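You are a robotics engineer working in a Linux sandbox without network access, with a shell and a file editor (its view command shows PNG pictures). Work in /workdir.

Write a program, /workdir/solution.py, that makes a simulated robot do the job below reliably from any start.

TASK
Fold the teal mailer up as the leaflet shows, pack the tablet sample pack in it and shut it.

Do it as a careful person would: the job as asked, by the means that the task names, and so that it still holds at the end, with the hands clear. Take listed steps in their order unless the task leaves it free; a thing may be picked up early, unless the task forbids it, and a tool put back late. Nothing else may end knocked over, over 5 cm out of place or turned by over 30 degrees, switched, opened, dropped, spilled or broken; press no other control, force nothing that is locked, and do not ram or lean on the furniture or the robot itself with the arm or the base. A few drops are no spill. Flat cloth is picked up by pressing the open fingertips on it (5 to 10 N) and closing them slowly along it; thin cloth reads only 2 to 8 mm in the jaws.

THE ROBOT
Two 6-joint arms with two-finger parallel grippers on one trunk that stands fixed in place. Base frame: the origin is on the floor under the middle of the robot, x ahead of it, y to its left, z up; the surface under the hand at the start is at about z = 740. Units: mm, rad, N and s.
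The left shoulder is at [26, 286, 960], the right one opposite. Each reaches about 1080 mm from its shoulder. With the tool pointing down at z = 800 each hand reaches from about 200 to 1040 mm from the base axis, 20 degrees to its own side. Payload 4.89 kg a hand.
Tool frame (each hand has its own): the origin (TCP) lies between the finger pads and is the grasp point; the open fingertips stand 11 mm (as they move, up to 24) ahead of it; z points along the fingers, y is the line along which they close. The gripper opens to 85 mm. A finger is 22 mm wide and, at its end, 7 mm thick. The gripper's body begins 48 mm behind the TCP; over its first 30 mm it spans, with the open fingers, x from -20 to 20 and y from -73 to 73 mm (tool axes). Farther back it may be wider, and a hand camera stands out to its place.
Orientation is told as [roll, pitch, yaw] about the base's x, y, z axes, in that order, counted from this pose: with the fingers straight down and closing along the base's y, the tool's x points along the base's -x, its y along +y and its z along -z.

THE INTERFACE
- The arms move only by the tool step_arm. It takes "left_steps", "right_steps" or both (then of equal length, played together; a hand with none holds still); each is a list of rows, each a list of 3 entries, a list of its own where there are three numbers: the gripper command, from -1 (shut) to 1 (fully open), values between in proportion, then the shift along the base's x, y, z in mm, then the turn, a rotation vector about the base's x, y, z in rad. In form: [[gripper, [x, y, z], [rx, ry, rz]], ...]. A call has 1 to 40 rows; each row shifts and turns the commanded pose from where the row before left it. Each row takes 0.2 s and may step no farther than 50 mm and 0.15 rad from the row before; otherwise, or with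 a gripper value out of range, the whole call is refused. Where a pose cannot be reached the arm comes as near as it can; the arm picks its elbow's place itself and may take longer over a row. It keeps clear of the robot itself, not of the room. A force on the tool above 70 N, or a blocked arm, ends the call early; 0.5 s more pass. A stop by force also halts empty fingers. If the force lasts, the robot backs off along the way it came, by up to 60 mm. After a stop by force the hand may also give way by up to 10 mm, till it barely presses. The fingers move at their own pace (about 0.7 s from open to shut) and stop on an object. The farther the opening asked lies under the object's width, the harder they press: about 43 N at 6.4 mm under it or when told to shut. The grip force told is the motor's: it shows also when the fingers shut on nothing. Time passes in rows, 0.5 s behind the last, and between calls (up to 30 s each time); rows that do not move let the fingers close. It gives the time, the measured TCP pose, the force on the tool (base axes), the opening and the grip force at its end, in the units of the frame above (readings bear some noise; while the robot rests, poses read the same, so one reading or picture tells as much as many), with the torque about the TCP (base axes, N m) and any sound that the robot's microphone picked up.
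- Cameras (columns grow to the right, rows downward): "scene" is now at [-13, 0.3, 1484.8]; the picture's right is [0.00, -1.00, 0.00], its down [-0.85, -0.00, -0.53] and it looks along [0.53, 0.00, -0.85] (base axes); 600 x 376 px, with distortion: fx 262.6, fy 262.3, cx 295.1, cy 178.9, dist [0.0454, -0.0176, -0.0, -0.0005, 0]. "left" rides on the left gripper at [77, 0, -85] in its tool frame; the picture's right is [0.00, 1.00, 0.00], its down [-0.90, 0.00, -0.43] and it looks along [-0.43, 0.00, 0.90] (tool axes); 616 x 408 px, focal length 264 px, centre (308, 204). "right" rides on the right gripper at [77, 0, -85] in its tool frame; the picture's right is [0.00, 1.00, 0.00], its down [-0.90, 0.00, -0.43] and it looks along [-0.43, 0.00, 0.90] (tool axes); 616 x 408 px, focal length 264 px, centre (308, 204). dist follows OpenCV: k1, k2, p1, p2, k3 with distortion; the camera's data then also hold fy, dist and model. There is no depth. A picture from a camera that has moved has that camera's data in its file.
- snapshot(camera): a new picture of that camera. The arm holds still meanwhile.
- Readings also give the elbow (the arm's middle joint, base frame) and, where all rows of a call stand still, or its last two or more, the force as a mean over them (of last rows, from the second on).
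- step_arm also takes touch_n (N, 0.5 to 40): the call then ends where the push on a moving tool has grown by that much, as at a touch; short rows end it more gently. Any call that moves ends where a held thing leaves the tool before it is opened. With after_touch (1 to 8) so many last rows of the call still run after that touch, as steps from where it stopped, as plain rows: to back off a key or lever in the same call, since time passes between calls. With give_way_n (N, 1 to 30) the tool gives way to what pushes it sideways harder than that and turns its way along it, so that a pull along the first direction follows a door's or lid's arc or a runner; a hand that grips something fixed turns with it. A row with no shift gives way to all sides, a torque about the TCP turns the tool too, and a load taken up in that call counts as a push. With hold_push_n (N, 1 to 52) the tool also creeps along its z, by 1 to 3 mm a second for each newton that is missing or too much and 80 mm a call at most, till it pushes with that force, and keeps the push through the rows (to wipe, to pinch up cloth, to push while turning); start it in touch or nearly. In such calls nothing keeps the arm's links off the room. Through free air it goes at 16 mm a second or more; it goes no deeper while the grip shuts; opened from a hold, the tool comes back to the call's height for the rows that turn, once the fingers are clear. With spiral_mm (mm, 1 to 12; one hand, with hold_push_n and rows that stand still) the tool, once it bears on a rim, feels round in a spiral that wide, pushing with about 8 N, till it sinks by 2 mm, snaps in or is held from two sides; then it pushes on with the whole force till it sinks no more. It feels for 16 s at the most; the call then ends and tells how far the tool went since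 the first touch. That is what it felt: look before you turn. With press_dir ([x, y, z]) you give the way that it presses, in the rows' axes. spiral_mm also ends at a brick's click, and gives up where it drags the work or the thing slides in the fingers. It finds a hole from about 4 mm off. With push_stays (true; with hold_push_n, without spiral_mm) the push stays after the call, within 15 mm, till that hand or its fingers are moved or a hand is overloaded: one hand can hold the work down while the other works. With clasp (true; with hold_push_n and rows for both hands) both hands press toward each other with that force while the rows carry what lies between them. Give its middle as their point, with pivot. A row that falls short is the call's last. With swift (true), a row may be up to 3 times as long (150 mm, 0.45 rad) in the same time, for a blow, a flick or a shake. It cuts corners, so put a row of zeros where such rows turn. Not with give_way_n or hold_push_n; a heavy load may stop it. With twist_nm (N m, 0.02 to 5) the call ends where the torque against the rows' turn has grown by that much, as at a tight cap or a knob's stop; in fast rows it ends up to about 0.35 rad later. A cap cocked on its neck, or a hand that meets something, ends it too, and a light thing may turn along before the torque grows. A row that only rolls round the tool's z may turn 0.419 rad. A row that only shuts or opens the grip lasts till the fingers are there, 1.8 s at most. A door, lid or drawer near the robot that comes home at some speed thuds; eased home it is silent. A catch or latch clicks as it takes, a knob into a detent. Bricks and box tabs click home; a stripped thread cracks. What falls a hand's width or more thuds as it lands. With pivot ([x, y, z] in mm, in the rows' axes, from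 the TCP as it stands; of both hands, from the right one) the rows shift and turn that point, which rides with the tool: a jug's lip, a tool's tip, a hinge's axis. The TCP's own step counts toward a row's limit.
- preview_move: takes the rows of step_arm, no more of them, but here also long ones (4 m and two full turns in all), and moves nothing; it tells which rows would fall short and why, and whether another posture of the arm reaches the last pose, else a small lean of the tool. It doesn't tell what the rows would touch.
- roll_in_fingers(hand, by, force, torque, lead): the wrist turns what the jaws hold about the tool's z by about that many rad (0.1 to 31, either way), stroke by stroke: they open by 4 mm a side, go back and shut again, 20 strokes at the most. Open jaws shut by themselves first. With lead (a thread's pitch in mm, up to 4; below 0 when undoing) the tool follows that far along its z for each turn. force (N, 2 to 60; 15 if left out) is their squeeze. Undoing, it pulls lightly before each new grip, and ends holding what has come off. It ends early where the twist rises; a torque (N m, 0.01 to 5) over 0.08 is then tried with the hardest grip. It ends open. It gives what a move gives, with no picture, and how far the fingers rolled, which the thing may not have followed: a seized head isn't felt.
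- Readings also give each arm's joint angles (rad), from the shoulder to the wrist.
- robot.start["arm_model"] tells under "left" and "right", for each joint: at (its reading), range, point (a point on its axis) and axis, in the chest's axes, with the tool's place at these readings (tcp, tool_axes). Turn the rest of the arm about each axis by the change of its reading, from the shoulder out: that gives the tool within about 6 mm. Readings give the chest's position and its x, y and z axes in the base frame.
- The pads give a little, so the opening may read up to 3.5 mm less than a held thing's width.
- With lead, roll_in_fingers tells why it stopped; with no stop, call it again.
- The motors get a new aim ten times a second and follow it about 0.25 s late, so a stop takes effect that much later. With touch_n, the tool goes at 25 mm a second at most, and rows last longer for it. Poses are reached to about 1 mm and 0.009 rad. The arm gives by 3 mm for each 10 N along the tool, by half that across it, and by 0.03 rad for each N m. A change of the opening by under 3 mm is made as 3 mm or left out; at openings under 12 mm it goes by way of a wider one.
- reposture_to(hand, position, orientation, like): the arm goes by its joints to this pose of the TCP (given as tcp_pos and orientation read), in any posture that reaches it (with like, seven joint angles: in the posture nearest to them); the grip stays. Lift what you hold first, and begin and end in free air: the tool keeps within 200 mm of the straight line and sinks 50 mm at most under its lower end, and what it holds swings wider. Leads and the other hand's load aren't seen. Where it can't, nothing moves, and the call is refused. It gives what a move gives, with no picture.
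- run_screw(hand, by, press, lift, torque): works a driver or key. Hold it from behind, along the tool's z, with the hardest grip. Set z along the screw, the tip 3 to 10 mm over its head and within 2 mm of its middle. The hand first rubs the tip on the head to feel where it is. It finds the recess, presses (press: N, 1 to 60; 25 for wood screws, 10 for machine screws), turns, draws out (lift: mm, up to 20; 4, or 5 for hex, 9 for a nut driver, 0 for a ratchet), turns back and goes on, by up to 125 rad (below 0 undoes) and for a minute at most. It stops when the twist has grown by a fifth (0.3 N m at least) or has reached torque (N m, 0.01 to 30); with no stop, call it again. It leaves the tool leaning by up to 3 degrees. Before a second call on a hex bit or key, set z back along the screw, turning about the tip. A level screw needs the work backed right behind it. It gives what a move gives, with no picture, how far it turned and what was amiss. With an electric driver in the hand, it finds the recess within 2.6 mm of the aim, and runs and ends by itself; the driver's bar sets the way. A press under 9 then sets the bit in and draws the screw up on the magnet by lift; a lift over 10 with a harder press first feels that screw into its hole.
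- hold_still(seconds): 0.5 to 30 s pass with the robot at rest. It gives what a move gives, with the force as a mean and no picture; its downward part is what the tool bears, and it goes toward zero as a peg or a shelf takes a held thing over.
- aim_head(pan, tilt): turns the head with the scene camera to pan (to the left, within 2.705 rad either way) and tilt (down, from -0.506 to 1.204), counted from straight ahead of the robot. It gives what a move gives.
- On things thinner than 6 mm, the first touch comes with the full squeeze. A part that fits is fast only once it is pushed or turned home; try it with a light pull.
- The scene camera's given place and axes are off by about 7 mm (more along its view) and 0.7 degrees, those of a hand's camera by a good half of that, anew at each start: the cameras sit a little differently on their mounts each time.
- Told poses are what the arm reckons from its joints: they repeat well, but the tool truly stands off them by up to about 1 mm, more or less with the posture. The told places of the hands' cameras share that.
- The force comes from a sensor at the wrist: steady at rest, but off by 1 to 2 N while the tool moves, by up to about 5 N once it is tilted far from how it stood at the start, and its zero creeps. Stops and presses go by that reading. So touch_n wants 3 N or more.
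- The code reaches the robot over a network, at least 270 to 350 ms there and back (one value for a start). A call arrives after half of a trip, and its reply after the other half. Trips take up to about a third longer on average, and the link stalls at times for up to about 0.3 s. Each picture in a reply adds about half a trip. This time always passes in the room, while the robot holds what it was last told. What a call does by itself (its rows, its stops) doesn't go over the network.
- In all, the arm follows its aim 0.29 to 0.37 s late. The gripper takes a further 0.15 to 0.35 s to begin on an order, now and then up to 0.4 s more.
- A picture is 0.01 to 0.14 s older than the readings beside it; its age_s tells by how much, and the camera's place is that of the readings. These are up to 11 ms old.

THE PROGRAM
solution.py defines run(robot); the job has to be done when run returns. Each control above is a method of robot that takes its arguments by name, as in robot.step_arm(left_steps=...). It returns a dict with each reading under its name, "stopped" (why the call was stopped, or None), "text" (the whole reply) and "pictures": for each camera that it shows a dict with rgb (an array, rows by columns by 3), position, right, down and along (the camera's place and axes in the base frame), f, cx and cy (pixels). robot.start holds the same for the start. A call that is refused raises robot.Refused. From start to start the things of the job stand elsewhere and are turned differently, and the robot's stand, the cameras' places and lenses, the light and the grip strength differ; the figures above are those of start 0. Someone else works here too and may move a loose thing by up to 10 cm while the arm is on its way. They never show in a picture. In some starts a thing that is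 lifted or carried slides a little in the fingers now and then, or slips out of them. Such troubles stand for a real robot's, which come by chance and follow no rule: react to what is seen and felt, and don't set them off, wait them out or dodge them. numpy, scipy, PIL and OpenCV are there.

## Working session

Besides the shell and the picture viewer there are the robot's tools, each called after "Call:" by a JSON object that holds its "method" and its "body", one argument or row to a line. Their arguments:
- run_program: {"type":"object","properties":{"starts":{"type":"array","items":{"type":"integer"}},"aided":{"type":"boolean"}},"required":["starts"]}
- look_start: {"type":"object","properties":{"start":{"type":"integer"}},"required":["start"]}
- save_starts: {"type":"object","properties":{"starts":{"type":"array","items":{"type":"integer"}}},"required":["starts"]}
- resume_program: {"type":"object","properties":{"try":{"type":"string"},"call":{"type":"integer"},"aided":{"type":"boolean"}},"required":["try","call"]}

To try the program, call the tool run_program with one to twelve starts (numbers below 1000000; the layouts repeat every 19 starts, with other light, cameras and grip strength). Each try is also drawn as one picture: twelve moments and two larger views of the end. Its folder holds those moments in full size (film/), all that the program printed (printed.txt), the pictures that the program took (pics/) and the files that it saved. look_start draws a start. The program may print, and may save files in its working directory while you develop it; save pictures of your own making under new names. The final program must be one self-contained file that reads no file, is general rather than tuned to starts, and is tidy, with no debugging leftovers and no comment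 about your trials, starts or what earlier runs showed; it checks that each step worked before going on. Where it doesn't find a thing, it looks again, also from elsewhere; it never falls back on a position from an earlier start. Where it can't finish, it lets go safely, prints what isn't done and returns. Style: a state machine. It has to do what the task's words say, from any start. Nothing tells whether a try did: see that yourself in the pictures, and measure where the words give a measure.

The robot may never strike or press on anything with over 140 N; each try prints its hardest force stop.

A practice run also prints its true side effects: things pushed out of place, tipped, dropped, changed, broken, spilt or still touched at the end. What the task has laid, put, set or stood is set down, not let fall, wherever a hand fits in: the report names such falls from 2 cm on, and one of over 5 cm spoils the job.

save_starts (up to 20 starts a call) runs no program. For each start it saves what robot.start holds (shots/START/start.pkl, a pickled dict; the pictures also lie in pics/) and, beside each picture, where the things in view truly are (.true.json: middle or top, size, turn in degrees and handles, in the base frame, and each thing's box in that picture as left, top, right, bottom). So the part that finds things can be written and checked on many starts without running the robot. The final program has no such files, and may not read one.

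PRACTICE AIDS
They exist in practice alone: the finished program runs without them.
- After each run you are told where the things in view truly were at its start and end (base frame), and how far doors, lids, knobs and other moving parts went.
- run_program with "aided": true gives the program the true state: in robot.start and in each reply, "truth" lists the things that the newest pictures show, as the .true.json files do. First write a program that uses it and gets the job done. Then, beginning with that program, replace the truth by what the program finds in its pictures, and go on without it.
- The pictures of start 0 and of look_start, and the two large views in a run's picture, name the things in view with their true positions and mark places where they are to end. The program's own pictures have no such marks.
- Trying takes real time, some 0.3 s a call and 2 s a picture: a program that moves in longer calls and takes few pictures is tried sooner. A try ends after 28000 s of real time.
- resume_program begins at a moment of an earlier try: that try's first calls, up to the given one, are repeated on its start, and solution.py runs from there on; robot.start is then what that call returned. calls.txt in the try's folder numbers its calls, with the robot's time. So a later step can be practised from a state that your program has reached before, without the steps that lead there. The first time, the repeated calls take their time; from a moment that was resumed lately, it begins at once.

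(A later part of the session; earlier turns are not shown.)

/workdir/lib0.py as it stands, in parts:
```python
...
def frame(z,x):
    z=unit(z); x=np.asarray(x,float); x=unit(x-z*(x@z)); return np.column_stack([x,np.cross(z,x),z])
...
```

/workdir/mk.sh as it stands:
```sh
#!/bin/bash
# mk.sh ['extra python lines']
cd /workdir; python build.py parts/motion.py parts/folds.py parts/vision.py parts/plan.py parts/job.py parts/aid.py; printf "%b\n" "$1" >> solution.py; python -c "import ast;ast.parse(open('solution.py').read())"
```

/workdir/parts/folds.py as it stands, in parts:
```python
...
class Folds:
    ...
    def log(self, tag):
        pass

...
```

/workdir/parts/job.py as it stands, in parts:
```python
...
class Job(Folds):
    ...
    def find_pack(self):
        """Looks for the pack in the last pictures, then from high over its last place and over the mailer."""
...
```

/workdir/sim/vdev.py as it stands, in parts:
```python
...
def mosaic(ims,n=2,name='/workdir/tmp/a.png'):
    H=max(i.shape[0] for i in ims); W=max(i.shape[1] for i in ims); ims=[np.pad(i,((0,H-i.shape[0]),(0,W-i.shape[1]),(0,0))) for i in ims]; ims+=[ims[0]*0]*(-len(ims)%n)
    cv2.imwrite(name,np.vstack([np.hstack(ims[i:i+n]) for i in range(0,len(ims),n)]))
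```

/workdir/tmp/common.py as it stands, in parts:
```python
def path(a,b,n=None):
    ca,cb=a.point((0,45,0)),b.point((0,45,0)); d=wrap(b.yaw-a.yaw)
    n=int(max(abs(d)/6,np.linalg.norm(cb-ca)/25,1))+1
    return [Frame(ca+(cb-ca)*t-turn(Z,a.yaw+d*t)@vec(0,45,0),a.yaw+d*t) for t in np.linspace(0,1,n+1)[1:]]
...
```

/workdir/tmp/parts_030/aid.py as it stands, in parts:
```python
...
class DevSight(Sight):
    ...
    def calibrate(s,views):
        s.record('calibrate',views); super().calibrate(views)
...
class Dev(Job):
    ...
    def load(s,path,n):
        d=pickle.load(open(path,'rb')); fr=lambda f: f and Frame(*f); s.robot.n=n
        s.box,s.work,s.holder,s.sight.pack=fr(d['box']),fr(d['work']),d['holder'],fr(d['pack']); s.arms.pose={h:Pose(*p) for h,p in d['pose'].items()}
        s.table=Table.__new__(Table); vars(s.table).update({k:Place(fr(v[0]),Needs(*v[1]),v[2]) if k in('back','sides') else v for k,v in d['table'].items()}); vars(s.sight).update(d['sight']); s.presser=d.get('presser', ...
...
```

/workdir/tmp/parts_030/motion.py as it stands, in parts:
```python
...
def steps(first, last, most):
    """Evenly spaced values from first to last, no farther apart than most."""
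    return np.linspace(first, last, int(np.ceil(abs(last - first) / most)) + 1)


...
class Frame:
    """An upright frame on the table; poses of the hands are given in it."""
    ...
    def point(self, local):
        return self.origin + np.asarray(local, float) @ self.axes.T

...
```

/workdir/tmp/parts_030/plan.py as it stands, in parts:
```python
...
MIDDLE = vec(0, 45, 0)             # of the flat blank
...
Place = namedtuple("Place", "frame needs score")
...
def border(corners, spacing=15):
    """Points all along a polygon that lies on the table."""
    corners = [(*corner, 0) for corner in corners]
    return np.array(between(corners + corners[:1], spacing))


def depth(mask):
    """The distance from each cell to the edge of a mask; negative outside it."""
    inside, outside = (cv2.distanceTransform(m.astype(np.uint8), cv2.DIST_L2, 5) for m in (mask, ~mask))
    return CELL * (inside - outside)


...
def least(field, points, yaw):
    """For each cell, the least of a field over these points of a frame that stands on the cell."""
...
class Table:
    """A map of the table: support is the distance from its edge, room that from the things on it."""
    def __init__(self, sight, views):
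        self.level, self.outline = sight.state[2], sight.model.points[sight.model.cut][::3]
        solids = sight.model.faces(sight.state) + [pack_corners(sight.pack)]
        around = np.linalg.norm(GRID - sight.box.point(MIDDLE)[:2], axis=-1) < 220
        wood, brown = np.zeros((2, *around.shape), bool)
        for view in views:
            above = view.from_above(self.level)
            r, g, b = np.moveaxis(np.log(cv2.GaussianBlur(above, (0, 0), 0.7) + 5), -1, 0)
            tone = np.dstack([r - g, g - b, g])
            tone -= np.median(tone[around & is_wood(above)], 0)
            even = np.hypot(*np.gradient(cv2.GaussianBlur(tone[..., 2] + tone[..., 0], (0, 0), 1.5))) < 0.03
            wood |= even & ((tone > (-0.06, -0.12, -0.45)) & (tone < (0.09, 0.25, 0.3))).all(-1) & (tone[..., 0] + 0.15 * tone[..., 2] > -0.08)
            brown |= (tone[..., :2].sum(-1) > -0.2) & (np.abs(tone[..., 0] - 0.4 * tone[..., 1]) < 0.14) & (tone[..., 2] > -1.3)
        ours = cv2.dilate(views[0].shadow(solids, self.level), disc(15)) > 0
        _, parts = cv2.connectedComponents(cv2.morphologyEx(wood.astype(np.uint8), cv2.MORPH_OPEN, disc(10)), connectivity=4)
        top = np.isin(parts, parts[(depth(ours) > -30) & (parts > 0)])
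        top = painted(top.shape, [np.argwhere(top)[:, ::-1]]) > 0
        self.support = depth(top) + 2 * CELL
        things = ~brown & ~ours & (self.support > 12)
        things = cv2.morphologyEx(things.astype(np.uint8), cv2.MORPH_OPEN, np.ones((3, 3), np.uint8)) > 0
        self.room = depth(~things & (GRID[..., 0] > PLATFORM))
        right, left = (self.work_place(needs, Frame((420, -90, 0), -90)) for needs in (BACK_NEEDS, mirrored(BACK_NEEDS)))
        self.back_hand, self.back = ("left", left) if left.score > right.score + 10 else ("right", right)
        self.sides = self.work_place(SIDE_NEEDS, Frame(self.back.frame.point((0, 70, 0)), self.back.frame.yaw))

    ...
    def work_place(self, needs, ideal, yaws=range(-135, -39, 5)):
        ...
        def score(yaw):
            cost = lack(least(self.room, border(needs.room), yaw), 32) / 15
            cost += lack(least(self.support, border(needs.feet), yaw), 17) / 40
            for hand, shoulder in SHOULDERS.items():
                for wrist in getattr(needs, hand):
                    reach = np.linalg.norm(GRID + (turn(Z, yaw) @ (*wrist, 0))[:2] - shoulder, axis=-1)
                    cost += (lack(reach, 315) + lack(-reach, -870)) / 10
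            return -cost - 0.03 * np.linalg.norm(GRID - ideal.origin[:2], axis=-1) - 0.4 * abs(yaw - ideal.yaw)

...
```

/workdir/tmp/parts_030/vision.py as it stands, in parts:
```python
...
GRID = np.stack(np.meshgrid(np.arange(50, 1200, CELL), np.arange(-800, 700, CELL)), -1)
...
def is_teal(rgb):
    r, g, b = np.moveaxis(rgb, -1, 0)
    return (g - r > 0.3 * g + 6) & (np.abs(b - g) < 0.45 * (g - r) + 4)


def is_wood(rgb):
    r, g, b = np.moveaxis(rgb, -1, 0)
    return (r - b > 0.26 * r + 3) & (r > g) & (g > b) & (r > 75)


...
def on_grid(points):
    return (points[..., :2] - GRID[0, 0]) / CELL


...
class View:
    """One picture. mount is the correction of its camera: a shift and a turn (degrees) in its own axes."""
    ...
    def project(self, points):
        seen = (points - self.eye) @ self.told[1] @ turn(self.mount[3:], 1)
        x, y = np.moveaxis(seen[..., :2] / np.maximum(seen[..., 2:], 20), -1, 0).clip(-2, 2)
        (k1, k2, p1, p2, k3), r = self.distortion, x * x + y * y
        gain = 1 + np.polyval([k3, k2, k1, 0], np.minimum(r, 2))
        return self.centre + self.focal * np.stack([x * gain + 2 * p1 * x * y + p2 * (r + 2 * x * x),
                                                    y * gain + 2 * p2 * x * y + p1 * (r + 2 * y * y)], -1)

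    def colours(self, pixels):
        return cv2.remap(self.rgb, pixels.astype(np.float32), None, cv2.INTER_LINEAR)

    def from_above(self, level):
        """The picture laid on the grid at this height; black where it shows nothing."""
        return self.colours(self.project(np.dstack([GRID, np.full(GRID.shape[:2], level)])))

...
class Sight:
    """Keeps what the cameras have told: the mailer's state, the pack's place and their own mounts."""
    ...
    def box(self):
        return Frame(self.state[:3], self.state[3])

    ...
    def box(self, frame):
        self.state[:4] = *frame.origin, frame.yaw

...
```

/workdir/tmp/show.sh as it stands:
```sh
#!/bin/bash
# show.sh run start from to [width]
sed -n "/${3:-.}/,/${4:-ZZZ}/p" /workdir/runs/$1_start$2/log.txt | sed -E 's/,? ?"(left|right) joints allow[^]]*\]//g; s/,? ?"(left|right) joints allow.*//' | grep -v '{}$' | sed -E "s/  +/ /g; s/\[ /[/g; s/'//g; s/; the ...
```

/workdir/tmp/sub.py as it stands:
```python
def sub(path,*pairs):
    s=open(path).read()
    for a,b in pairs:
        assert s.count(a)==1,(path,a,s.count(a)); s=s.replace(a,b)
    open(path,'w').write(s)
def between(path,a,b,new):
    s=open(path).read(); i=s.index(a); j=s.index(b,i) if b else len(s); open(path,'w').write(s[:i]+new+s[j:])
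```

```bash
cd /workdir; ./mk.sh "Dev.LIMIT=210\nDevSight.HELP=False\nDev.STOP='=back_wall'"
```

```text
(no output)
```

Call:
{"method": "run_program", "body": {
  "starts": [1011],
  "aided": true
}}

```text
start 1011: the program ran to its end; ended at 190 s after 101 calls; force stops 0; side effects: none; picture: runs/035_start1011/film.png
truly, at the start (base frame, mm): teal mailer middle [410.0, -225.0, 741.0], turned 20.0 degrees; tablet sample pack middle [315.0, 179.0, 754.0], turned -128.0 degrees; teal mailer inside top [409.0, -221.0, 743.0], turned 20.0 degrees; teal mailer right lid wing middle [449.0, -33.0, 741.0], turned to 0.0 degrees (shut 90.0, open 0.0); mailer leaflet middle [759.0, -104.0, 873.0], turned -84.0 degrees; teal mailer right back ear middle [490.0, -108.0, 741.0], turned to 0.0 degrees (shut 90.0, open 0.0); teal mailer right inner wall middle [582.0, -163.0, 741.0], turned to 0.0 degrees (shut 90.0, open 0.0); teal mailer right wall top middle [553.0, -173.0, 741.0], turned to 0.0 degrees (shut 90.0, open 0.0); wiring chart middle [717.0, -736.0, 873.0], turned -90.0 degrees; teal mailer right outer wall middle [524.0, -184.0, 741.0], turned to -0.0 degrees (shut 90.0, open 0.0); teal mailer lid middle [353.0, -69.0, 741.0], turned to -0.0 degrees (shut 90.0, open 0.0); teal mailer tuck flap middle [327.0, 5.0, 741.0], turned to -0.0 degrees (shut 90.0, open 0.0); teal mailer right front ear middle [547.0, -264.0, 741.0], turned to -0.0 degrees (shut 90.0, open 0.0); teal mailer back wall middle [382.0, -146.0, 741.0], turned to -0.0 degrees (shut 90.0, open 0.0); teal mailer front wall middle [439.0, -304.0, 741.0], turned to 0.0 degrees (shut 90.0, open 0.0); yellow plug middle [370.0, -494.0, 747.0], turned 0.0 degrees
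truly, at the end (base frame, mm): teal mailer middle [434.0, -157.0, 742.0], turned -78.0 degrees; tablet sample pack middle [269.0, 134.0, 754.0], turned -153.0 degrees; teal mailer inside top [438.0, -156.0, 743.0], turned -78.0 degrees; teal mailer right inner wall middle [472.0, -335.0, 742.0], turned to 0.0 degrees (shut 90.0, open 0.0); teal mailer left inner wall middle [396.0, 21.0, 742.0], turned to 0.2 degrees (shut 90.0, open 0.0); teal mailer right front ear middle [392.0, -283.0, 766.0], turned to -11.5 degrees (shut 90.0, open 0.0); teal mailer right wall top middle [465.0, -305.0, 742.0], turned to -0.1 degrees (shut 90.0, open 0.0); teal mailer left front ear middle [344.0, -59.0, 766.0], turned to -11.5 degrees (shut 90.0, open 0.0); teal mailer left wall top middle [403.0, -8.0, 742.0], turned to 0.2 degrees (shut 90.0, open 0.0); teal mailer right outer wall middle [459.0, -275.0, 742.0], turned to 0.0 degrees (shut 90.0, open 0.0); teal mailer left outer wall middle [409.0, -38.0, 742.0], turned to 0.0 degrees (shut 90.0, open 0.0); teal mailer right back ear middle [539.0, -252.0, 742.0], turned to 0.2 degrees (shut 90.0, open 0.0); teal mailer left back ear middle [491.0, -28.0, 742.0], turned to 0.1 degrees (shut 90.0, open 0.0); yellow plug middle [370.0, -494.0, 747.0], turned 0.0 degrees; teal mailer front wall middle [372.0, -170.0, 768.0], turned to 76.7 degrees (shut 90.0, open 0.0); red plug middle [330.0, -538.0, 747.0], turned 0.0 degrees
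truly, parts that move: teal mailer right lid wing turns from 90 (shut) to 0 (open) degrees: 0 at the start, 0 to 0 on the way, -0 at the end; teal mailer right back ear turns from 90 (shut) to 0 (open) degrees: 0 at the start, 0 to 0.4 on the way, 0.2 at the end; teal mailer right inner wall turns from 90 (shut) to 0 (open) degrees: 0 at the start, -0.1 to 0.1 on the way, 0 at the end; teal mailer right wall top turns from 90 (shut) to 0 (open) degrees: 0 at the start, -0.2 to 0 on the way, -0.1 at the end; teal mailer right outer wall turns from 90 (shut) to 0 (open) degrees: -0 at the start, -0 to 0.4 on the way, 0 at the end; teal mailer lid turns from 90 (shut) to 0 (open) degrees: -0 at the start, -0.5 to 0.1 on the way, -0.5 at the end; teal mailer tuck flap turns from 90 (shut) to 0 (open) degrees: -0 at the start, -0 to -0 on the way, -0 at the end; teal mailer right front ear turns from 90 (shut) to 0 (open) degrees: -0 at the start, -27 to -0 on the way, -11.5 at the end
Step 'turn_blank': the mailer does not show as expected.
Not done: the step 'turn_blank' and all that follows it.
```

```bash
cd /workdir; tmp/show.sh 035 1011 . ZZZ 220 | grep -v -E " (table|edge|creased|over|held|let go) "
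```

```text
=survey #0
 see scene [-4.8 5.9] 0.1 232 6 
 see scene [0.2 -1.9] -0.1 232 6 
 see scene [0.2 -1.9] -0.1 235 2 
 see left [0.2 -1.9] -0.1 225 8 
 see right [0.2 -1.9] -0.1 205 11 
 see scene [0.2 -1.9] -0.1 237 1 
 see left [0.2 -1.9] -0.1 212 4 
 see right [0.2 -1.9] -0.1 211 3 
 pack True 1.44 [-2. -1.9 14. ] -1.0
 12.5 work right [([455.0, -160.0, 740.0], -80.0), ([595.0, -75.0, 740.0], -70.0)] l[1,0,0] w0 r[0,1,0] w0 [0 -2 1] 0 0 
 12.5 =park_pack #10 l[1,0,0] w0 r[0,1,0] w0 [0 -2 1] 0 0 
 pack True 1.44 [-2. -1.9 14. ] -1.0
 12.5 margin -54 -10 [270. 130. 740.] l[1,0,0] w0 r[0,1,0] w0 [0 -2 1] 0 0 
 pack True 1.6 [-1. -1.5 14. ] 0.5
 27.6 picked l[1,0,-2] w52 r[0,1,0] w0 [0 -2 1] 0 0 
 see 1 [-0.3 -1.9] -0.1 659 9 
 35.4 =park_pack #20 l[1,1,0] w0 r[0,1,0] w0 [0 -2 1] 0 0 
 pack True 1.88 [1. -0.9 14. ] 0.0
 35.4 margin -10 -10 [270. 130. 740.] l[1,1,0] w0 r[0,1,0] w0 [0 -2 1] 0 0 
 35.4 =front_wall #20 l[1,1,0] w0 r[0,1,0] w0 [0 -2 1] 0 0 
 see 1 [-0.3 -1.7] -0.1 376 48 
 53.5 0.2 0.4 l[-1,6,25] w0 r[0,-8,0] w42 [1 -2 1] 0 0 
 74.6 front up l[1,1,0] w0 r[0,0,0] w0 [1 -2 2] 0 0 F=85 Lfe=-12 Rfe=-12
 see 1 [0.4 -2.6] -0.3 629 38 
 78.4 =park_pack #38 l[1,0,0] w0 r[0,1,0] w0 [0 -3 2] 0 0 F=85 Lfe=-12
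 pack True 1.84 [0.8 -0.4 14. ] 1.0
 78.4 margin -11 -10 [265. 130. 740.] l[1,0,0] w0 r[0,1,0] w0 [0 -3 2] 0 0 F=85 Lfe=-12
 78.4 =turn_blank #38 l[1,0,0] w0 r[0,1,0] w0 [0 -3 2] 0 0 F=85 Lfe=-12
 see 1 [0.7 -1.8] -0.2 491 43 
 92.7 gripped l[0,1,0] w3 r[0,0,0] w0 [0 0 2] 0 0 F=90 Lfe=-12 Rfe=-12
100.3 carried l[-7,-19,0] w13 r[0,0,0] w0 [-4 -20 2] 4 0 F=110 Lfe=-12 Rfe=-12
 see 1 [1.8 0. ] -0.6 343 32 F 87/111 Lfe -6/-12 Rfe -5/-12
102.5 =turn_blank #49 l[-8,-17,0] w14 r[0,0,0] w0 [2 0 2] -1 1 F=111 Lfe=-12 Rfe=-12
 see 1 [1.6 1.1] 0.4 400 34 F 87/76 Lfe -4/-12 Rfe -7/-12
114.5 gripped l[0,1,0] w3 r[-1,0,0] w0 [1 -1 2] 0 0 F=90 Lfe=-12 Rfe=-12
116.2 carried l[-6,-18,0] w12 r[-1,0,0] w0 [-4 -20 2] 3 0 F=109 Lfe=-12 Rfe=-12
 see 1 [1.1 0.2] -0.4 342 30 F 92/110 Lfe -3/-12 Rfe -5/-12
118.3 =turn_blank #60 l[-8,-18,0] w12 r[-1,0,0] w0 [1 0 2] 0 0 F=110 Lfe=-12 Rfe=-12
 see 2 [1.5 0.4] -0.5 407 85 F 90/77 Lfe 0/-12
132.3 gripped l[-1,0,0] w3 r[-1,0,0] w0 [1 -1 2] -1 0 F=90 Lfe=-12 Rfe=-12
134.1 carried l[-7,-18,0] w12 r[-1,0,0] w0 [-4 -20 2] 3 0 F=110 Lfe=-12 Rfe=-12
 see 1 [1.4 0.3] -0.3 349 39 F 94/110 Lfe 0/-12 Rfe -6/-12
136.1 =turn_blank #71 l[-7,-17,0] w13 r[-1,0,0] w0 [1 0 2] 0 0 F=110 Lfe=-12 Rfe=-12
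 see 2 [1. 1.2] -0.3 426 144 F 96/76 Lfe 0/-12
149.3 gripped l[0,0,2] w3 r[-1,0,-1] w0 [1 0 1] 0 0 F=90 Lfe=-12 Rfe=-12
151.1 carried l[-7,-18,0] w12 r[-1,0,0] w0 [-4 -20 2] 3 0 F=110 Lfe=-12 Rfe=-12
 see 1 [1.3 0.5] -0.2 445 46 Lfe 0/-12
153.2 =turn_blank #82 l[-8,-17,1] w13 r[0,0,0] w0 [1 0 2] 0 0 F=110 Lfe=-12 Rfe=-12
 see 3 [1.2 1. ] -0.2 429 203 F 114/77 Lfe 0/-12
160.9 TROUBLE the mailer does not show as expected l[0,0,0] w50 r[-1,0,0] w0 [-1 0 2] -1 0 F=77 Lfe=-12 Rfe=-12
 see 2 [2.1 0.4] -0.1 564 178 F 109/77 Lfe 0/-12 Rfe -16/-12
 see 2 [2.2 1.2] 0.1 596 143 F 108/77 Lfe 0/-12
```

```bash
cd /workdir; ls sim; cat sim/places.py; ls shots | tr '\n' ' '
```

```text
dev.py
dry.py
local.py
looks.py
m1.py
m2.py
many.sh
ov.py
p1.py
p2.py
p3.py
places.py
places2.py
replay.py
res.py
swept.py
swept2.py
t0.py
t1.py
t2.py
t3.py
t4.py
tmove.py
v1.py
vdev.py
world.py
wrists.py
from dry import *
import pickle,json
from vdev import mosaic
ims=[]
for s in eval(sys.argv[1]):
    S=Sight(None); p=pickle.load(open(f'/workdir/shots/{s}/start.pkl','rb'))['pictures']['scene']; v=View('scene',p,S.mounts[0])
    try: S.calibrate([v])
    except Trouble as e: print(s,e); continue
    S.pack=S.find_pack(v,740)
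    if not S.pack: print(s,'no pack'); S.pack=Frame((400,300,740),0)
    tb=Table(S,[v]); b=S.box; fp=tb.front_place(b)
    d=lambda pl:'%s %.0f sc%.0f room %.0f sup %.0f'%(pl.frame.origin[:2].astype(int),pl.frame.yaw,pl.score,lookup(tb.room,pl.frame.point(border(pl.needs.room))).min(),lookup(tb.support,pl.frame.point(border(pl.needs.feet))).min())
    print(s,'front sup %.0f'%lookup(tb.support,b.point(border(FRONT_NEEDS.feet))).min(),'slide %s'%(fp.origin-b.origin)[:2] if fp is not b else '','|',tb.back_hand[0],d(tb.back),report('back'+tb.back_hand,tb.back.frame),'|',d(tb.sides),report('sides',tb.sides.frame),flush=True)
    G=np.stack(np.meshgrid(np.arange(100,1100,2.),np.arange(-650,550,2.)),-1); im=v.colours(v.project(np.dstack([G,np.full(G.shape[:2],740.)])))[...,::-1].astype('u1').copy()
    for F,c in((tb.room,(0,0,255)),(tb.support,(255,0,0))): im[abs(cv2.remap(F,on_grid(G).astype('f4'),None,1))<2]=c
    px=lambda P:((P[:,:2]-(100,-650))/2).astype('i4')
    for pl,c in((tb.back,(0,255,255)),(tb.sides,(255,0,255))):
        cv2.polylines(im,[px(pl.frame.point(border(pl.needs.room))),px(pl.frame.point(border(pl.needs.feet)))],1,c)
    cv2.polylines(im,[px(fp.point(border(FRONT_NEEDS.feet)))],1,(255,255,255))
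    im=np.ascontiguousarray(im.transpose(1,0,2)[::-1,::-1]); cv2.putText(im,str(s),(5,25),0,.9,(0,255,0),2); ims.append(im)
if sys.argv[2:]: mosaic(ims,3,sys.argv[2])
0 1 10 11 114 12 13 133 14 15 152 16 17 171 18 19 190 2 20 209 21 22 23 24 25 26 27 28 29 3 30 31 32 33 34 35 36 37 38 4 41 5 57 6 60 7 76 8 9 95 
```

View /workdir/runs/034_start1011/pics/005_scene.png

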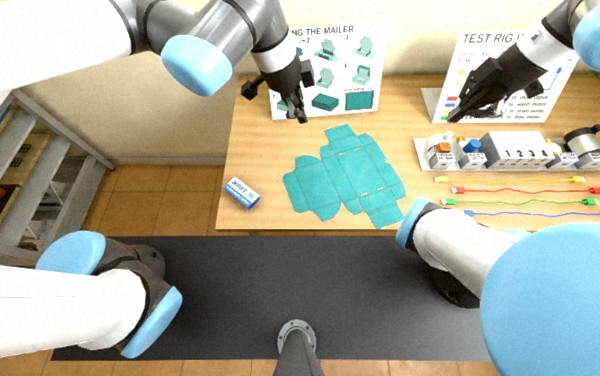

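```bash
cd /workdir; cat sim/places2.py; cat sim/replay.py | head -40; sed -n 1,30p sim/vdev.py
```

```text
from dry import *
from looks import records,vws,mosaic
ims=[]
for run in sys.argv[1].split(','):
    R=records(run); r=[r for r in R if r['kind']=='calibrate'][-1]; k=[r for r in R if r['kind']=='pack'][0]
    S=Sight(None); S.state=k['state'].copy(); S.state[2]=740; S.mounts[:]=k['mounts']; V=[v for v in vws(r,S.mounts) if v.camera=='scene']; S.views=vws(k,S.mounts); S.locate_pack(); v=V[-1]
    tb=Table(S,V); b=S.box; fp=tb.front_place(b)
    d=lambda pl:'%s %.0f sc%.0f room %.0f sup %.0f'%(pl.frame.origin[:2].astype(int),pl.frame.yaw,pl.score,lookup(tb.room,pl.frame.point(border(pl.needs.room))).min(),lookup(tb.support,pl.frame.point(border(pl.needs.feet))).min())
    print(run,'front sup %.0f'%lookup(tb.support,b.point(border(FRONT_NEEDS.feet))).min(),'slide %s'%(fp.origin-b.origin)[:2] if fp is not b else '','|',tb.back_hand[0],d(tb.back),report('back'+tb.back_hand,tb.back.frame),'|',d(tb.sides),report('sides',tb.sides.frame),flush=True)
    G=np.stack(np.meshgrid(np.arange(100,1100,1.6),np.arange(-650,450,1.6)),-1); im=v.colours(v.project(np.dstack([G,np.full(G.shape[:2],740.)])))[...,::-1].astype('u1').copy()
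    for F,c in((tb.room,(0,0,255)),(tb.support,(255,0,0))): im[abs(cv2.remap(F,on_grid(G).astype('f4'),None,1))<2]=c
    px=lambda P:((P[:,:2]-(100,-650))/1.6).astype('i4')
    for pl,c in((tb.back,(0,255,255)),(tb.sides,(255,0,255))):
        cv2.polylines(im,[px(pl.frame.point(border(pl.needs.room))),px(pl.frame.point(border(pl.needs.feet)))],1,c)
    cv2.polylines(im,[px(fp.point(border(FRONT_NEEDS.feet)))],1,(255,255,255))
    im=np.ascontiguousarray(im.transpose(1,0,2)[::-1,::-1]); cv2.putText(im,run,(5,25),0,.9,(0,255,0),2); ims.append(im)
mosaic(ims,2)
from looks import *
import vision
NEW={'outer':89.5,'top':93,'inner':86.5}
class R(Sight):
    def snap(s,cameras=None): s.views=vws(s.r,s.mounts); return s.views
    def note(s,st,f,m,tag): s.last=(f,m,tag)
def replay(run,only=None,quiet=False):
    g=R(None); out=[]
    for r in records(run):
        g.r=r
        if r['kind']=='calibrate':
            if len(r['shots'])>1: g.state=r['state'].copy(); g.state[2]=740; g.calibrate(vws(r,g.mounts))
            continue
        if r['kind']!='look' or only and not any(o in r['tag'] for o in only): continue
        g.state=r['state'].copy(); g.state[2]=740; g.fixed=list(r['fixed']); doubts=list(r['doubts']); A=angles(r)
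        dn=[n for d in doubts for n in d[0]]
        for h in HANDS:
            if g.bend(h+' outer')>80: g.expect({h+' '+k:v for k,v in NEW.items()})
            if g.bend(h+' wing')>80 and h+' wing' not in dn: g.fix({h+' wing':95})
            if g.bend('front')>60 and abs(g.bend(h+' front ear'))<3 and h+' front ear' not in dn: g.expect({h+' front ear':-7})
        doubts=[(n,[tuple(NEW.values()) if tuple(np.atleast_1d(x))==(90,86,94) else x for x in o]) for n,o in doubts]
        t0=time.process_time(); ok=True
        try: g.look(None,doubts)
        except Trouble: ok=False
        t=r['truth'].get('teal mailer'); e=np.append(g.box.local(t['centre'])[:2],wrap(t['yaw']-g.state[3])); out.append(e)
        bad=' '.join('%s %.0f/%.0f'%(short(n),a,A[n]) for n,a in zip(M.names[1:],g.state[4:]) if n in A and abs(a-A[n])>4)
        if not quiet or bad or not ok or np.abs(e).max()>2.2 or g.last[2]>1: print(run[4:],r['shots'][0][1],r['tag'],len(r['shots']),'' if ok else 'FAIL',e,*g.last,'%.1fs'%(time.process_time()-t0),bad,flush=True)
    print(run,'mean',np.mean(out,0),'sd',np.std(out,0))
if __name__=='__main__':
    for run in sys.argv[1].split(','): replay(run if '_' in run else '028_start'+run,sys.argv[2:],True)
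import sys,pickle,time; sys.path[:0]=['/workdir/parts']
from vision import *
np.set_printoptions(precision=1,suppress=True,linewidth=200)
M=Model(); CAMS=('left','right','scene')
TN={'front':'front wall','back':'back wall','tuck':'tuck flap','lid':'lid'}
for h in HANDS:
    for a,b in(('front ear',)*2,('back ear',)*2,('wing','lid wing'),('outer','outer wall'),('top','wall top'),('inner','inner wall')): TN[h+' '+a]=h+' '+b
def rd(f): return pickle.load(open('/workdir/runs/'+f+'.pkl','rb'))
def true_state(*rs):
    T={t['name']:t for r in rs for t in r['truth']}; m=T['teal mailer']
    return vec(*m['centre'][:2],740,m['yaw'],*[T.get('teal mailer '+TN[n],{}).get('now',np.nan) for n in M.names[1:]])
def views(rs,mounts): return [View(c,p,mounts[CAMS.index(c)]) for r in rs for c,p in r['pictures'].items()]
W0=np.diag(vec(4,4,4,.4,.4,.4,4,4,4,.4,.4,.4,7,7,10,.7,.7,.7)**-2)
def draw(st,v,k=2,reach=2):
    im=cv2.resize(v.rgb[:,:,::-1].astype('u1'),None,fx=k,fy=k,interpolation=cv2.INTER_CUBIC); e=match_edges(M,st,v,reach); P=v.project(M.edge_points(st)[e.index])
    for p,t,f,m in zip(P,e.target,e.found,e.missing):
        cv2.circle(im,tuple(((p+.5)*k).astype(int).tolist()),2,(0,255,255) if f else (0,0,255) if m else (255,0,255),-1)
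    return im
def mosaic(ims,n=2,name='/workdir/tmp/a.png'):
    H=max(i.shape[0] for i in ims); W=max(i.shape[1] for i in ims); ims=[np.pad(i,((0,H-i.shape[0]),(0,W-i.shape[1]),(0,0))) for i in ims]; ims+=[ims[0]*0]*(-len(ims)%n)
    cv2.imwrite(name,np.vstack([np.hstack(ims[i:i+n]) for i in range(0,len(ims),n)]))
```

```bash
cd /workdir/sim; python places2.py 035_start1011,030_start4; cat looks.py | head -30
```

```text
035_start1011 front sup 118  | r [ 455 -160] -80 sc-7 room 29 sup 15 [] | [595 -75] -70 sc-8 room 31 sup 15 ['shut/l 393..826']
030_start4 front sup 112  | r [ 320 -145] -80 sc-16 room 21 sup 30 [] | [460   0] -90 sc-9 room 35 sup 125 []
import sys,pickle,time,json,glob; sys.path[:0]=['/workdir/parts','/workdir/sim']
from vdev import *
from PIL import Image
SH={'front':'F','back':'B','lid':'lid','tuck':'tuck'}
def short(n): return SH.get(n) or n[0].upper()+''.join(w[0] for w in n.split()[1:])
def records(run):
    out=[]
    with open('/workdir/runs/%s/looks.pkl'%run,'rb') as f:
        while True:
            try: r=pickle.load(f); r['run']=run; out.append(r)
            except EOFError: return out
import functools
@functools.cache
def picmap(run):
    calls=[int(l.split()[0]) for l in open('/workdir/runs/%s/calls.txt'%run) if 'snapshot' in l]
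    pics=sorted(p[:-4] for p in glob.glob('/workdir/runs/%s/pics/*.png'%run) if '/000_' not in p); assert len(calls)==len(pics),(len(calls),len(pics))
    return dict(zip(calls,pics))
def picture(run,cam,call):
    b=picmap(run)[call]; assert b.endswith(cam); d=json.load(open(b+'.json')); d['rgb']=np.array(Image.open(b+'.png').convert('RGB')); return d
def angles(r): T=r['truth']; return {n:T['teal mailer '+v]['now'] for n,v in TN.items() if 'now' in T.get('teal mailer '+v,{})}
def truth_state(r,fallback):
    s=fallback.copy(); m=r['truth'].get('teal mailer')
    if m: s[[0,1,3]]=*m['centre'][:2],m['yaw']
    for n,a in angles(r).items(): s[M.slot(n)]=a
    return s
def vws(r,mounts): return [View(c,picture(r['run'],c,n),mounts[CAMERAS.index(c)]) for c,n in r['shots']]
```

View /workdir/tmp/a.png

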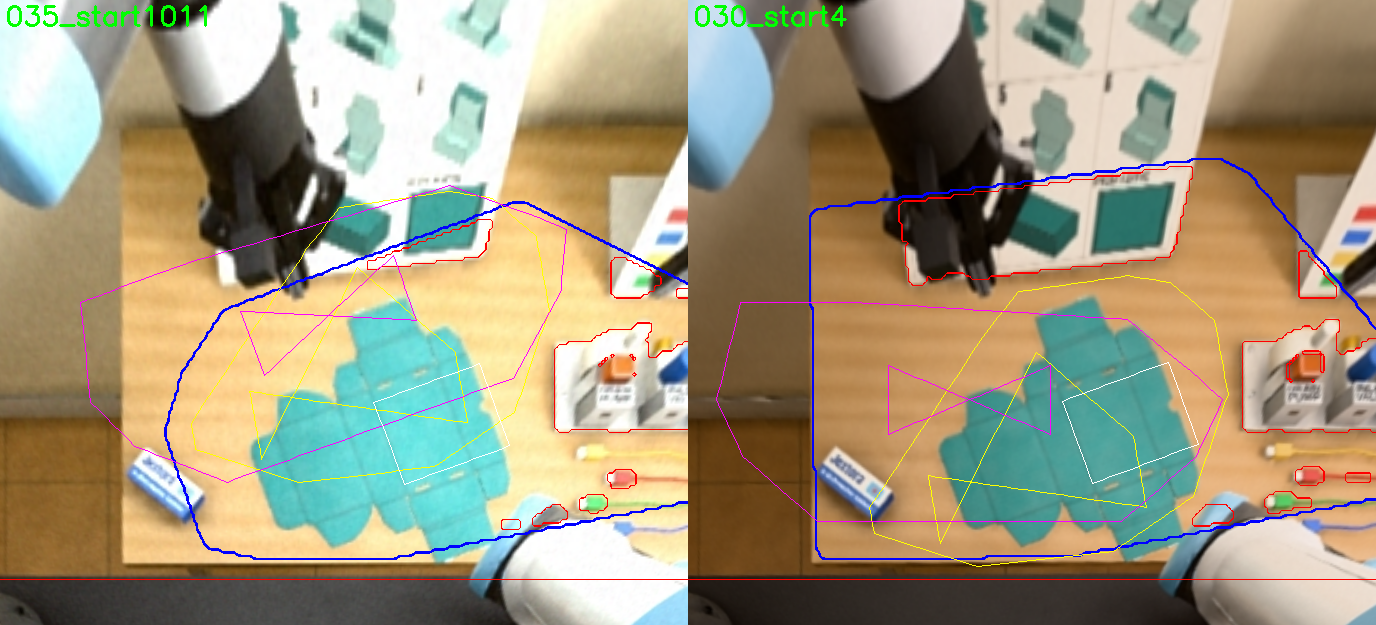

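Call:
{"method": "save_starts", "body": {
  "starts": [2000,2001,2002,2003,2004,2005,2006,2007,2008,2009,2010,2011,2012,2013,2014,2015,2016,2017,2018,1011]
}}

```text
shots/2000: start.pkl, pics/000_scene.true.json, pics/000_right.true.json, pics/000_left.true.json
shots/2001: start.pkl, pics/000_scene.true.json, pics/000_right.true.json, pics/000_left.true.json
shots/2002: start.pkl, pics/000_scene.true.json, pics/000_right.true.json, pics/000_left.true.json
shots/2003: start.pkl, pics/000_scene.true.json, pics/000_right.true.json, pics/000_left.true.json
shots/2004: start.pkl, pics/000_scene.true.json, pics/000_right.true.json, pics/000_left.true.json
shots/2005: start.pkl, pics/000_scene.true.json, pics/000_right.true.json, pics/000_left.true.json
shots/2006: start.pkl, pics/000_scene.true.json, pics/000_right.true.json, pics/000_left.true.json
shots/2007: start.pkl, pics/000_scene.true.json, pics/000_right.true.json, pics/000_left.true.json
shots/2008: start.pkl, pics/000_scene.true.json, pics/000_right.true.json, pics/000_left.true.json
shots/2009: start.pkl, pics/000_scene.true.json, pics/000_right.true.json, pics/000_left.true.json
shots/2010: start.pkl, pics/000_scene.true.json, pics/000_right.true.json, pics/000_left.true.json
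shots/2011: start.pkl, pics/000_scene.true.json, pics/000_right.true.json, pics/000_left.true.json
shots/2012: start.pkl, pics/000_scene.true.json, pics/000_right.true.json, pics/000_left.true.json
shots/2013: start.pkl, pics/000_scene.true.json, pics/000_right.true.json, pics/000_left.true.json
shots/2014: start.pkl, pics/000_scene.true.json, pics/000_right.true.json, pics/000_left.true.json
shots/2015: start.pkl, pics/000_scene.true.json, pics/000_right.true.json, pics/000_left.true.json
shots/2016: start.pkl, pics/000_scene.true.json, pics/000_right.true.json, pics/000_left.true.json
shots/2017: start.pkl, pics/000_scene.true.json, pics/000_right.true.json, pics/000_left.true.json
shots/2018: start.pkl, pics/000_scene.true.json, pics/000_right.true.json, pics/000_left.true.json
shots/1011: start.pkl, pics/000_scene.true.json, pics/000_right.true.json, pics/000_left.true.json
```

Call:
{"method": "save_starts", "body": {
  "starts": [2019,2020,2021,2022,2023,2024,2025,2026,2027,2028,2029,2030,2031,2032,2033,2034,2035,2036,2037,2038]
}}

```text
shots/2019: start.pkl, pics/000_scene.true.json, pics/000_right.true.json, pics/000_left.true.json
shots/2020: start.pkl, pics/000_scene.true.json, pics/000_right.true.json, pics/000_left.true.json
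shots/2021: start.pkl, pics/000_scene.true.json, pics/000_right.true.json, pics/000_left.true.json
shots/2022: start.pkl, pics/000_scene.true.json, pics/000_right.true.json, pics/000_left.true.json
shots/2023: start.pkl, pics/000_scene.true.json, pics/000_right.true.json, pics/000_left.true.json
shots/2024: start.pkl, pics/000_scene.true.json, pics/000_right.true.json, pics/000_left.true.json
shots/2025: start.pkl, pics/000_scene.true.json, pics/000_right.true.json, pics/000_left.true.json
shots/2026: start.pkl, pics/000_scene.true.json, pics/000_right.true.json, pics/000_left.true.json
shots/2027: start.pkl, pics/000_scene.true.json, pics/000_right.true.json, pics/000_left.true.json
shots/2028: start.pkl, pics/000_scene.true.json, pics/000_right.true.json, pics/000_left.true.json
shots/2029: start.pkl, pics/000_scene.true.json, pics/000_right.true.json, pics/000_left.true.json
shots/2030: start.pkl, pics/000_scene.true.json, pics/000_right.true.json, pics/000_left.true.json
shots/2031: start.pkl, pics/000_scene.true.json, pics/000_right.true.json, pics/000_left.true.json
shots/2032: start.pkl, pics/000_scene.true.json, pics/000_right.true.json, pics/000_left.true.json
shots/2033: start.pkl, pics/000_scene.true.json, pics/000_right.true.json, pics/000_left.true.json
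shots/2034: start.pkl, pics/000_scene.true.json, pics/000_right.true.json, pics/000_left.true.json
shots/2035: start.pkl, pics/000_scene.true.json, pics/000_right.true.json, pics/000_left.true.json
shots/2036: start.pkl, pics/000_scene.true.json, pics/000_right.true.json, pics/000_left.true.json
shots/2037: start.pkl, pics/000_scene.true.json, pics/000_right.true.json, pics/000_left.true.json
shots/2038: start.pkl, pics/000_scene.true.json, pics/000_right.true.json, pics/000_left.true.json
```

Call:
{"method": "save_starts", "body": {
  "starts": [2039,2040,2041,2042,2043,2044,2045,2046,2047,2048,2049,2050,2051,2052,2053,2054,2055,2056,2057,2058]
}}

```text
shots/2039: start.pkl, pics/000_scene.true.json, pics/000_right.true.json, pics/000_left.true.json
shots/2040: start.pkl, pics/000_scene.true.json, pics/000_right.true.json, pics/000_left.true.json
shots/2041: start.pkl, pics/000_scene.true.json, pics/000_right.true.json, pics/000_left.true.json
shots/2042: start.pkl, pics/000_scene.true.json, pics/000_right.true.json, pics/000_left.true.json
shots/2043: start.pkl, pics/000_scene.true.json, pics/000_right.true.json, pics/000_left.true.json
shots/2044: start.pkl, pics/000_scene.true.json, pics/000_right.true.json, pics/000_left.true.json
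shots/2045: start.pkl, pics/000_scene.true.json, pics/000_right.true.json, pics/000_left.true.json
shots/2046: start.pkl, pics/000_scene.true.json, pics/000_right.true.json, pics/000_left.true.json
shots/2047: start.pkl, pics/000_scene.true.json, pics/000_right.true.json, pics/000_left.true.json
shots/2048: start.pkl, pics/000_scene.true.json, pics/000_right.true.json, pics/000_left.true.json
shots/2049: start.pkl, pics/000_scene.true.json, pics/000_right.true.json, pics/000_left.true.json
shots/2050: start.pkl, pics/000_scene.true.json, pics/000_right.true.json, pics/000_left.true.json
shots/2051: start.pkl, pics/000_scene.true.json, pics/000_right.true.json, pics/000_left.true.json
shots/2052: start.pkl, pics/000_scene.true.json, pics/000_right.true.json, pics/000_left.true.json
shots/2053: start.pkl, pics/000_scene.true.json, pics/000_right.true.json, pics/000_left.true.json
shots/2054: start.pkl, pics/000_scene.true.json, pics/000_right.true.json, pics/000_left.true.json
shots/2055: start.pkl, pics/000_scene.true.json, pics/000_right.true.json, pics/000_left.true.json
shots/2056: start.pkl, pics/000_scene.true.json, pics/000_right.true.json, pics/000_left.true.json
shots/2057: start.pkl, pics/000_scene.true.json, pics/000_right.true.json, pics/000_left.true.json
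shots/2058: start.pkl, pics/000_scene.true.json, pics/000_right.true.json, pics/000_left.true.json
```

Call:
{"method": "save_starts", "body": {
  "starts": [2059,2060,2061,2062,2063,2064,2065,2066,2067,2068,2069,2070,2071,2072,2073,2074,2075,2076,2077,2078]
}}

```text
shots/2059: start.pkl, pics/000_scene.true.json, pics/000_right.true.json, pics/000_left.true.json
shots/2060: start.pkl, pics/000_scene.true.json, pics/000_right.true.json, pics/000_left.true.json
shots/2061: start.pkl, pics/000_scene.true.json, pics/000_right.true.json, pics/000_left.true.json
shots/2062: start.pkl, pics/000_scene.true.json, pics/000_right.true.json, pics/000_left.true.json
shots/2063: start.pkl, pics/000_scene.true.json, pics/000_right.true.json, pics/000_left.true.json
shots/2064: start.pkl, pics/000_scene.true.json, pics/000_right.true.json, pics/000_left.true.json
shots/2065: start.pkl, pics/000_scene.true.json, pics/000_right.true.json, pics/000_left.true.json
shots/2066: start.pkl, pics/000_scene.true.json, pics/000_right.true.json, pics/000_left.true.json
shots/2067: start.pkl, pics/000_scene.true.json, pics/000_right.true.json, pics/000_left.true.json
shots/2068: start.pkl, pics/000_scene.true.json, pics/000_right.true.json, pics/000_left.true.json
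shots/2069: start.pkl, pics/000_scene.true.json, pics/000_right.true.json, pics/000_left.true.json
shots/2070: start.pkl, pics/000_scene.true.json, pics/000_right.true.json, pics/000_left.true.json
shots/2071: start.pkl, pics/000_scene.true.json, pics/000_right.true.json, pics/000_left.true.json
shots/2072: start.pkl, pics/000_scene.true.json, pics/000_right.true.json, pics/000_left.true.json
shots/2073: start.pkl, pics/000_scene.true.json, pics/000_right.true.json, pics/000_left.true.json
shots/2074: start.pkl, pics/000_scene.true.json, pics/000_right.true.json, pics/000_left.true.json
shots/2075: start.pkl, pics/000_scene.true.json, pics/000_right.true.json, pics/000_left.true.json
shots/2076: start.pkl, pics/000_scene.true.json, pics/000_right.true.json, pics/000_left.true.json
shots/2077: start.pkl, pics/000_scene.true.json, pics/000_right.true.json, pics/000_left.true.json
shots/2078: start.pkl, pics/000_scene.true.json, pics/000_right.true.json, pics/000_left.true.json
```

```bash
cd /workdir/sim; cat > light.py <<'E'
from dry import *
import pickle,os
rows=[]; cache={}
try: cache=pickle.load(open('/workdir/tmp/cal.pkl','rb'))
except Exception: pass
for s in sorted(map(int,os.listdir('/workdir/shots'))):
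    P=pickle.load(open(f'/workdir/shots/{s}/start.pkl','rb'))['pictures']; S=Sight(None); v=View('scene',P['scene'],S.mounts[0])
    if s not in cache:
        try: S.calibrate([v])
        except Trouble as e: print(s,e); continue
        pk=S.find_pack(v,740); cache[s]=(S.state.copy(),S.mounts.copy(),pk and (pk.origin,pk.yaw))
    S.state,S.mounts[:],pk=cache[s]
    if not pk: print(s,'no pack')
    above=v.from_above(740); around=np.linalg.norm(GRID-S.box.point(MIDDLE)[:2],axis=-1)<220; w=above[around&is_wood(above)]
    rows.append((s,*np.median(w,0),(w[:,0]>248).mean(),len(w),*np.median(above[around&is_teal(above)],0)))
pickle.dump(cache,open('/workdir/tmp/cal.pkl','wb'))
rows.sort(key=lambda r:r[1]); print(len(rows))
for r in rows[:6]+rows[-16:]: print(r[0],r[0]%19,np.array(r[1:]).round(2).tolist())
E
time python light.py
```

```text
130
2019 5 [187.58, 143.69, 93.25, 0.0, 1716.0, 63.74, 133.41, 125.85]
152 0 [191.19, 156.08, 105.77, 0.0, 1516.0, 60.3, 141.44, 135.97]
12 12 [194.84, 155.58, 107.41, 0.0, 1661.0, 56.44, 137.55, 137.82]
28 9 [198.25, 167.09, 116.77, 0.0, 1583.0, 63.38, 153.18, 153.16]
2009 14 [201.0, 159.48, 103.38, 0.0, 1717.0, 68.86, 148.46, 137.39]
2053 1 [203.62, 162.98, 117.05, 0.0, 1639.0, 68.56, 151.69, 153.79]
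2074 3 [249.43, 204.04, 135.62, 0.52, 1624.0, 97.18, 196.58, 183.41]
2051 18 [249.84, 187.38, 128.12, 0.56, 1727.0, 96.02, 179.71, 169.54]
2040 7 [250.77, 202.17, 140.28, 0.56, 1675.0, 101.22, 201.08, 192.47]
2045 12 [251.84, 197.48, 138.42, 0.64, 1703.0, 98.07, 189.22, 176.88]
25 6 [251.93, 195.32, 138.59, 0.6, 1616.0, 92.74, 180.79, 175.43]
2070 18 [251.94, 196.25, 133.13, 0.64, 1733.0, 99.06, 191.5, 178.2]
2071 0 [252.66, 196.32, 127.72, 0.61, 1590.0, 94.07, 182.38, 163.96]
2049 16 [252.74, 204.0, 144.06, 0.61, 1649.0, 93.1, 190.07, 182.71]
2011 16 [253.03, 214.03, 150.49, 0.67, 1595.0, 89.26, 190.27, 184.8]
2018 4 [253.2, 200.35, 135.29, 0.69, 1682.0, 95.63, 188.55, 177.3]
37 18 [253.27, 198.28, 134.48, 0.66, 1710.0, 105.02, 195.78, 182.61]
133 0 [253.3, 218.44, 157.45, 0.71, 1433.0, 95.19, 203.06, 199.79]
9 9 [253.65, 201.45, 141.63, 0.75, 1679.0, 97.1, 192.82, 186.04]
1011 4 [253.91, 227.76, 159.68, 0.84, 1551.0, 100.16, 213.3, 209.83]
21 2 [254.0, 220.57, 151.3, 0.79, 1545.0, 110.33, 215.64, 204.41]
2063 11 [254.24, 224.19, 156.55, 0.88, 1630.0, 113.8, 218.4, 203.22]
real	3m34.701s
user	3m33.867s
sys	0m0.611s
```

```bash
cd /workdir; python - <<'E'
import sys; sys.path.insert(0,'tmp')
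from sub import *
sub('parts/plan.py',
('''            above = view.from_above(self.level)
            r, g, b = np.moveaxis(np.log(cv2.GaussianBlur(above, (0, 0), 0.7) + 5), -1, 0)
            tone = np.dstack([r - g, g - b, g])
            tone -= np.median(tone[around & is_wood(above)], 0)
''','''            tone = wood_tone(view.from_above(self.level), around)
'''),
('''def depth(mask):''','''def area(corners):
    """Points all over a convex polygon that lies on the table."""
    rim = border(corners)
    return np.vstack([rim + share * (rim.mean(0) - rim) for share in steps(0, 1, 0.07)])


def wood_tone(above, sample):
    """Redness, yellowness and brightness of each cell, counted from those of the wood within a sample mask."""
    r, g, b = np.moveaxis(np.log(cv2.GaussianBlur(above, (0, 0), 0.7) + 5), -1, 0)
    tone, wood, glaring = np.dstack([r - g, g - b, g]), is_wood(above), above[..., 0] > 243
    usual = np.median(tone[sample & wood], 0)
    alike_wood = wood & ~glaring & (np.abs(tone - usual)[..., 1:] < (0.08, 0.3)).all(-1)
    if glaring[sample & wood].mean() > 0.3 and alike_wood.any():
        usual[0] = np.median(tone[alike_wood, 0])
    tone -= usual
    tone[glaring, 0] = np.maximum(tone[glaring, 0], 0)
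    return tone


def depth(mask):'''),
('least(self.room, border(needs.room), yaw)','least(self.room, area(needs.room), yaw)'))
E
cd sim; cat > maps.py <<'E'
from dry import *
import pickle,json,time
from vdev import mosaic
cache=pickle.load(open('/workdir/tmp/cal.pkl','rb'))
def table(s,plan=True):
    P=pickle.load(open(f'/workdir/shots/{s}/start.pkl','rb'))['pictures']; S=Sight(None); v=View('scene',P['scene'],S.mounts[0])
    S.state,S.mounts[:],pk=cache[s]; S.pack=Frame(*pk)
    class T(Table):
        def work_place(s,n,i,*a): return Table.work_place(s,n,i,*a) if plan else Place(i,n,0)
    return S,v,T(S,[v])
def leaflet(s):
    for c in('scene','left','right'):
        d=json.load(open(f'/workdir/shots/{s}/pics/000_{c}.true.json')); d=d if isinstance(d,list) else next(x for x in d.values() if isinstance(x,list))
        for t in d:
            if t['name']=='mailer leaflet': return t
def pic(s,S,v,tb,k=2.5):
    G=np.stack(np.meshgrid(np.arange(100,1150,k),np.arange(-700,600,k)),-1); im=v.colours(v.project(np.dstack([G,np.full(G.shape[:2],740.)])))[...,::-1].astype('u1').copy()
    for F,c in((tb.room,(0,0,255)),(tb.support,(255,0,0))): im[abs(cv2.remap(F,on_grid(G).astype('f4'),None,1))<2.5]=c
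    px=lambda P:((P[:,:2]-(100,-700))/k).astype('i4')
    for pl,c in((tb.back,(0,255,255)),(tb.sides,(255,0,255))): cv2.polylines(im,[px(pl.frame.point(border(pl.needs.room)))],1,c)
    im=np.ascontiguousarray(im.transpose(1,0,2)[::-1,::-1]); cv2.putText(im,'%d/%d'%(s,s%19),(5,25),0,.9,(0,255,0),2); return im
if __name__=='__main__':
    if sys.argv[1:]: mosaic([pic(s,*table(s)) for s in eval(sys.argv[1])],3)
    else:
        for L in range(19):
            ss=[s for s in cache if s%19==L]; T={s:table(s,False)[2] for s in ss}
            near=np.linalg.norm(GRID-cache[ss[0]][0][:2],axis=-1)<450
            sup=np.median([t.support>0 for t in T.values()],0)>.4; th=np.median([t.room<0 for t in T.values()],0)>.4
            print(L,' '.join('%d:%d/%d/%d/%d'%(s,(sup&(t.support<-15)&near).sum()//4,(~sup&(t.support>15)&near).sum()//4,(th&(t.room>15)&near).sum()//4,((depth(th)<-15)&(t.room<0)&near).sum()//4) for s,t in T.items()),flush=True)
E
python maps.py; python -c "
from maps import *
print(leaflet(4))"
```

```text
0 0:0/11/0/0 19:30/1/36/0 38:0/1/0/1 57:11/0/3/0 76:0/0/1/0 95:0/0/0/0 114:34/0/51/2 133:4/0/0/2 152:34/0/45/4 171:0/0/0/2 190:0/0/0/0 209:0/42/3/28 2014:163/0/175/0 2033:5/53/10/25 2052:5/82/7/51 2071:1404/0/605/0
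1 1:23/197/61/93 20:0/0/0/0 2015:0/170/0/72 2034:0/0/0/0 2053:32/9/28/4 2072:0/4/0/0
2 2:12/0/25/0 21:408/5/321/0 2016:12/0/6/2 2035:17/26/6/12 2054:0/0/0/0 2073:0/4/0/0
3 3:3/4/13/10 22:0/0/3/0 41:0/1/0/0 60:0/0/0/0 2017:8/2/25/5 2036:14/25/29/19 2055:0/0/7/3 2074:0/5/0/4
4 4:42/0/65/8 23:0/214/0/43 1011:123/82/29/39 2018:0/133/17/61 2037:201/16/104/13 2056:0/2/0/5 2075:312/0/215/0
5 5:0/1/0/10 24:18/23/29/2 2000:76/0/97/10 2019:28/8/3/3 2038:0/6/0/0 2057:0/0/0/7 2076:0/44/0/23
6 6:116/0/61/1 25:0/18/0/23 2001:1/41/4/32 2020:153/0/54/0 2039:133/0/43/0 2058:0/19/19/38 2077:0/7/0/16
7 7:155/0/60/0 26:133/0/56/0 2002:0/8/0/7 2021:0/6/0/8 2040:0/10/0/6 2059:125/0/49/0 2078:0/1/0/8
8 8:2/0/0/0 27:0/9/0/0 2003:0/6/1/0 2022:0/0/0/0 2041:0/0/0/0 2060:23/0/9/0
9 9:0/69/0/50 28:266/0/162/3 2004:170/0/80/6 2023:0/53/0/46 2042:72/0/31/0 2061:0/0/0/2
10 10:0/0/0/9 29:0/2/0/11 2005:0/0/6/3 2024:239/0/87/0 2043:213/2/98/0 2062:0/28/0/8
11 11:5/0/23/0 30:0/0/0/6 2006:0/498/13/254 2025:0/0/1/0 2044:0/0/0/0 2063:274/466/111/204
12 12:143/0/136/6 31:0/9/0/4 2007:0/257/10/130 2026:0/26/0/13 2045:2046/0/733/0 2064:20/0/1/6
13 13:0/99/0/25 32:1/0/6/0 2008:0/6/0/0 2027:58/30/28/7 2046:18/0/4/0 2065:10/0/16/0
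14 14:34/58/61/12 33:137/116/58/87 2009:1/0/0/0 2028:10/173/26/103 2047:0/162/2/104 2066:65/6/46/2
15 15:0/0/2/0 34:0/21/0/3 2010:0/0/0/1 2029:0/0/0/0 2048:0/0/1/0 2067:0/0/0/0
16 16:260/379/204/148 35:1/0/4/0 2011:32/0/7/2 2030:2832/0/691/0 2049:0/55/0/57 2068:0/445/1/206
17 17:0/0/0/0 36:0/0/0/0 2012:31/0/42/0 2031:0/0/0/0 2050:0/0/0/0 2069:0/4/0/0
18 18:0/0/0/0 37:0/0/1/0 2013:0/3/0/1 2032:0/0/10/0 2051:49/0/14/0 2070:0/0/0/5
{'name': 'mailer leaflet', 'centre': [759.0, -104.0, 873.0], 'size': [420.0, 193.0, 265.0], 'yaw': -84.0, 'tilt': 0, 'foot_top_z': [740.0, 1005.0], 'box': [241, -14, 388, 109]}
```

```bash
cd /workdir/sim; python maps.py "[2071,2045,2030,21,2075,2063,1011,16,2006]"
```

```text
(no output)
```

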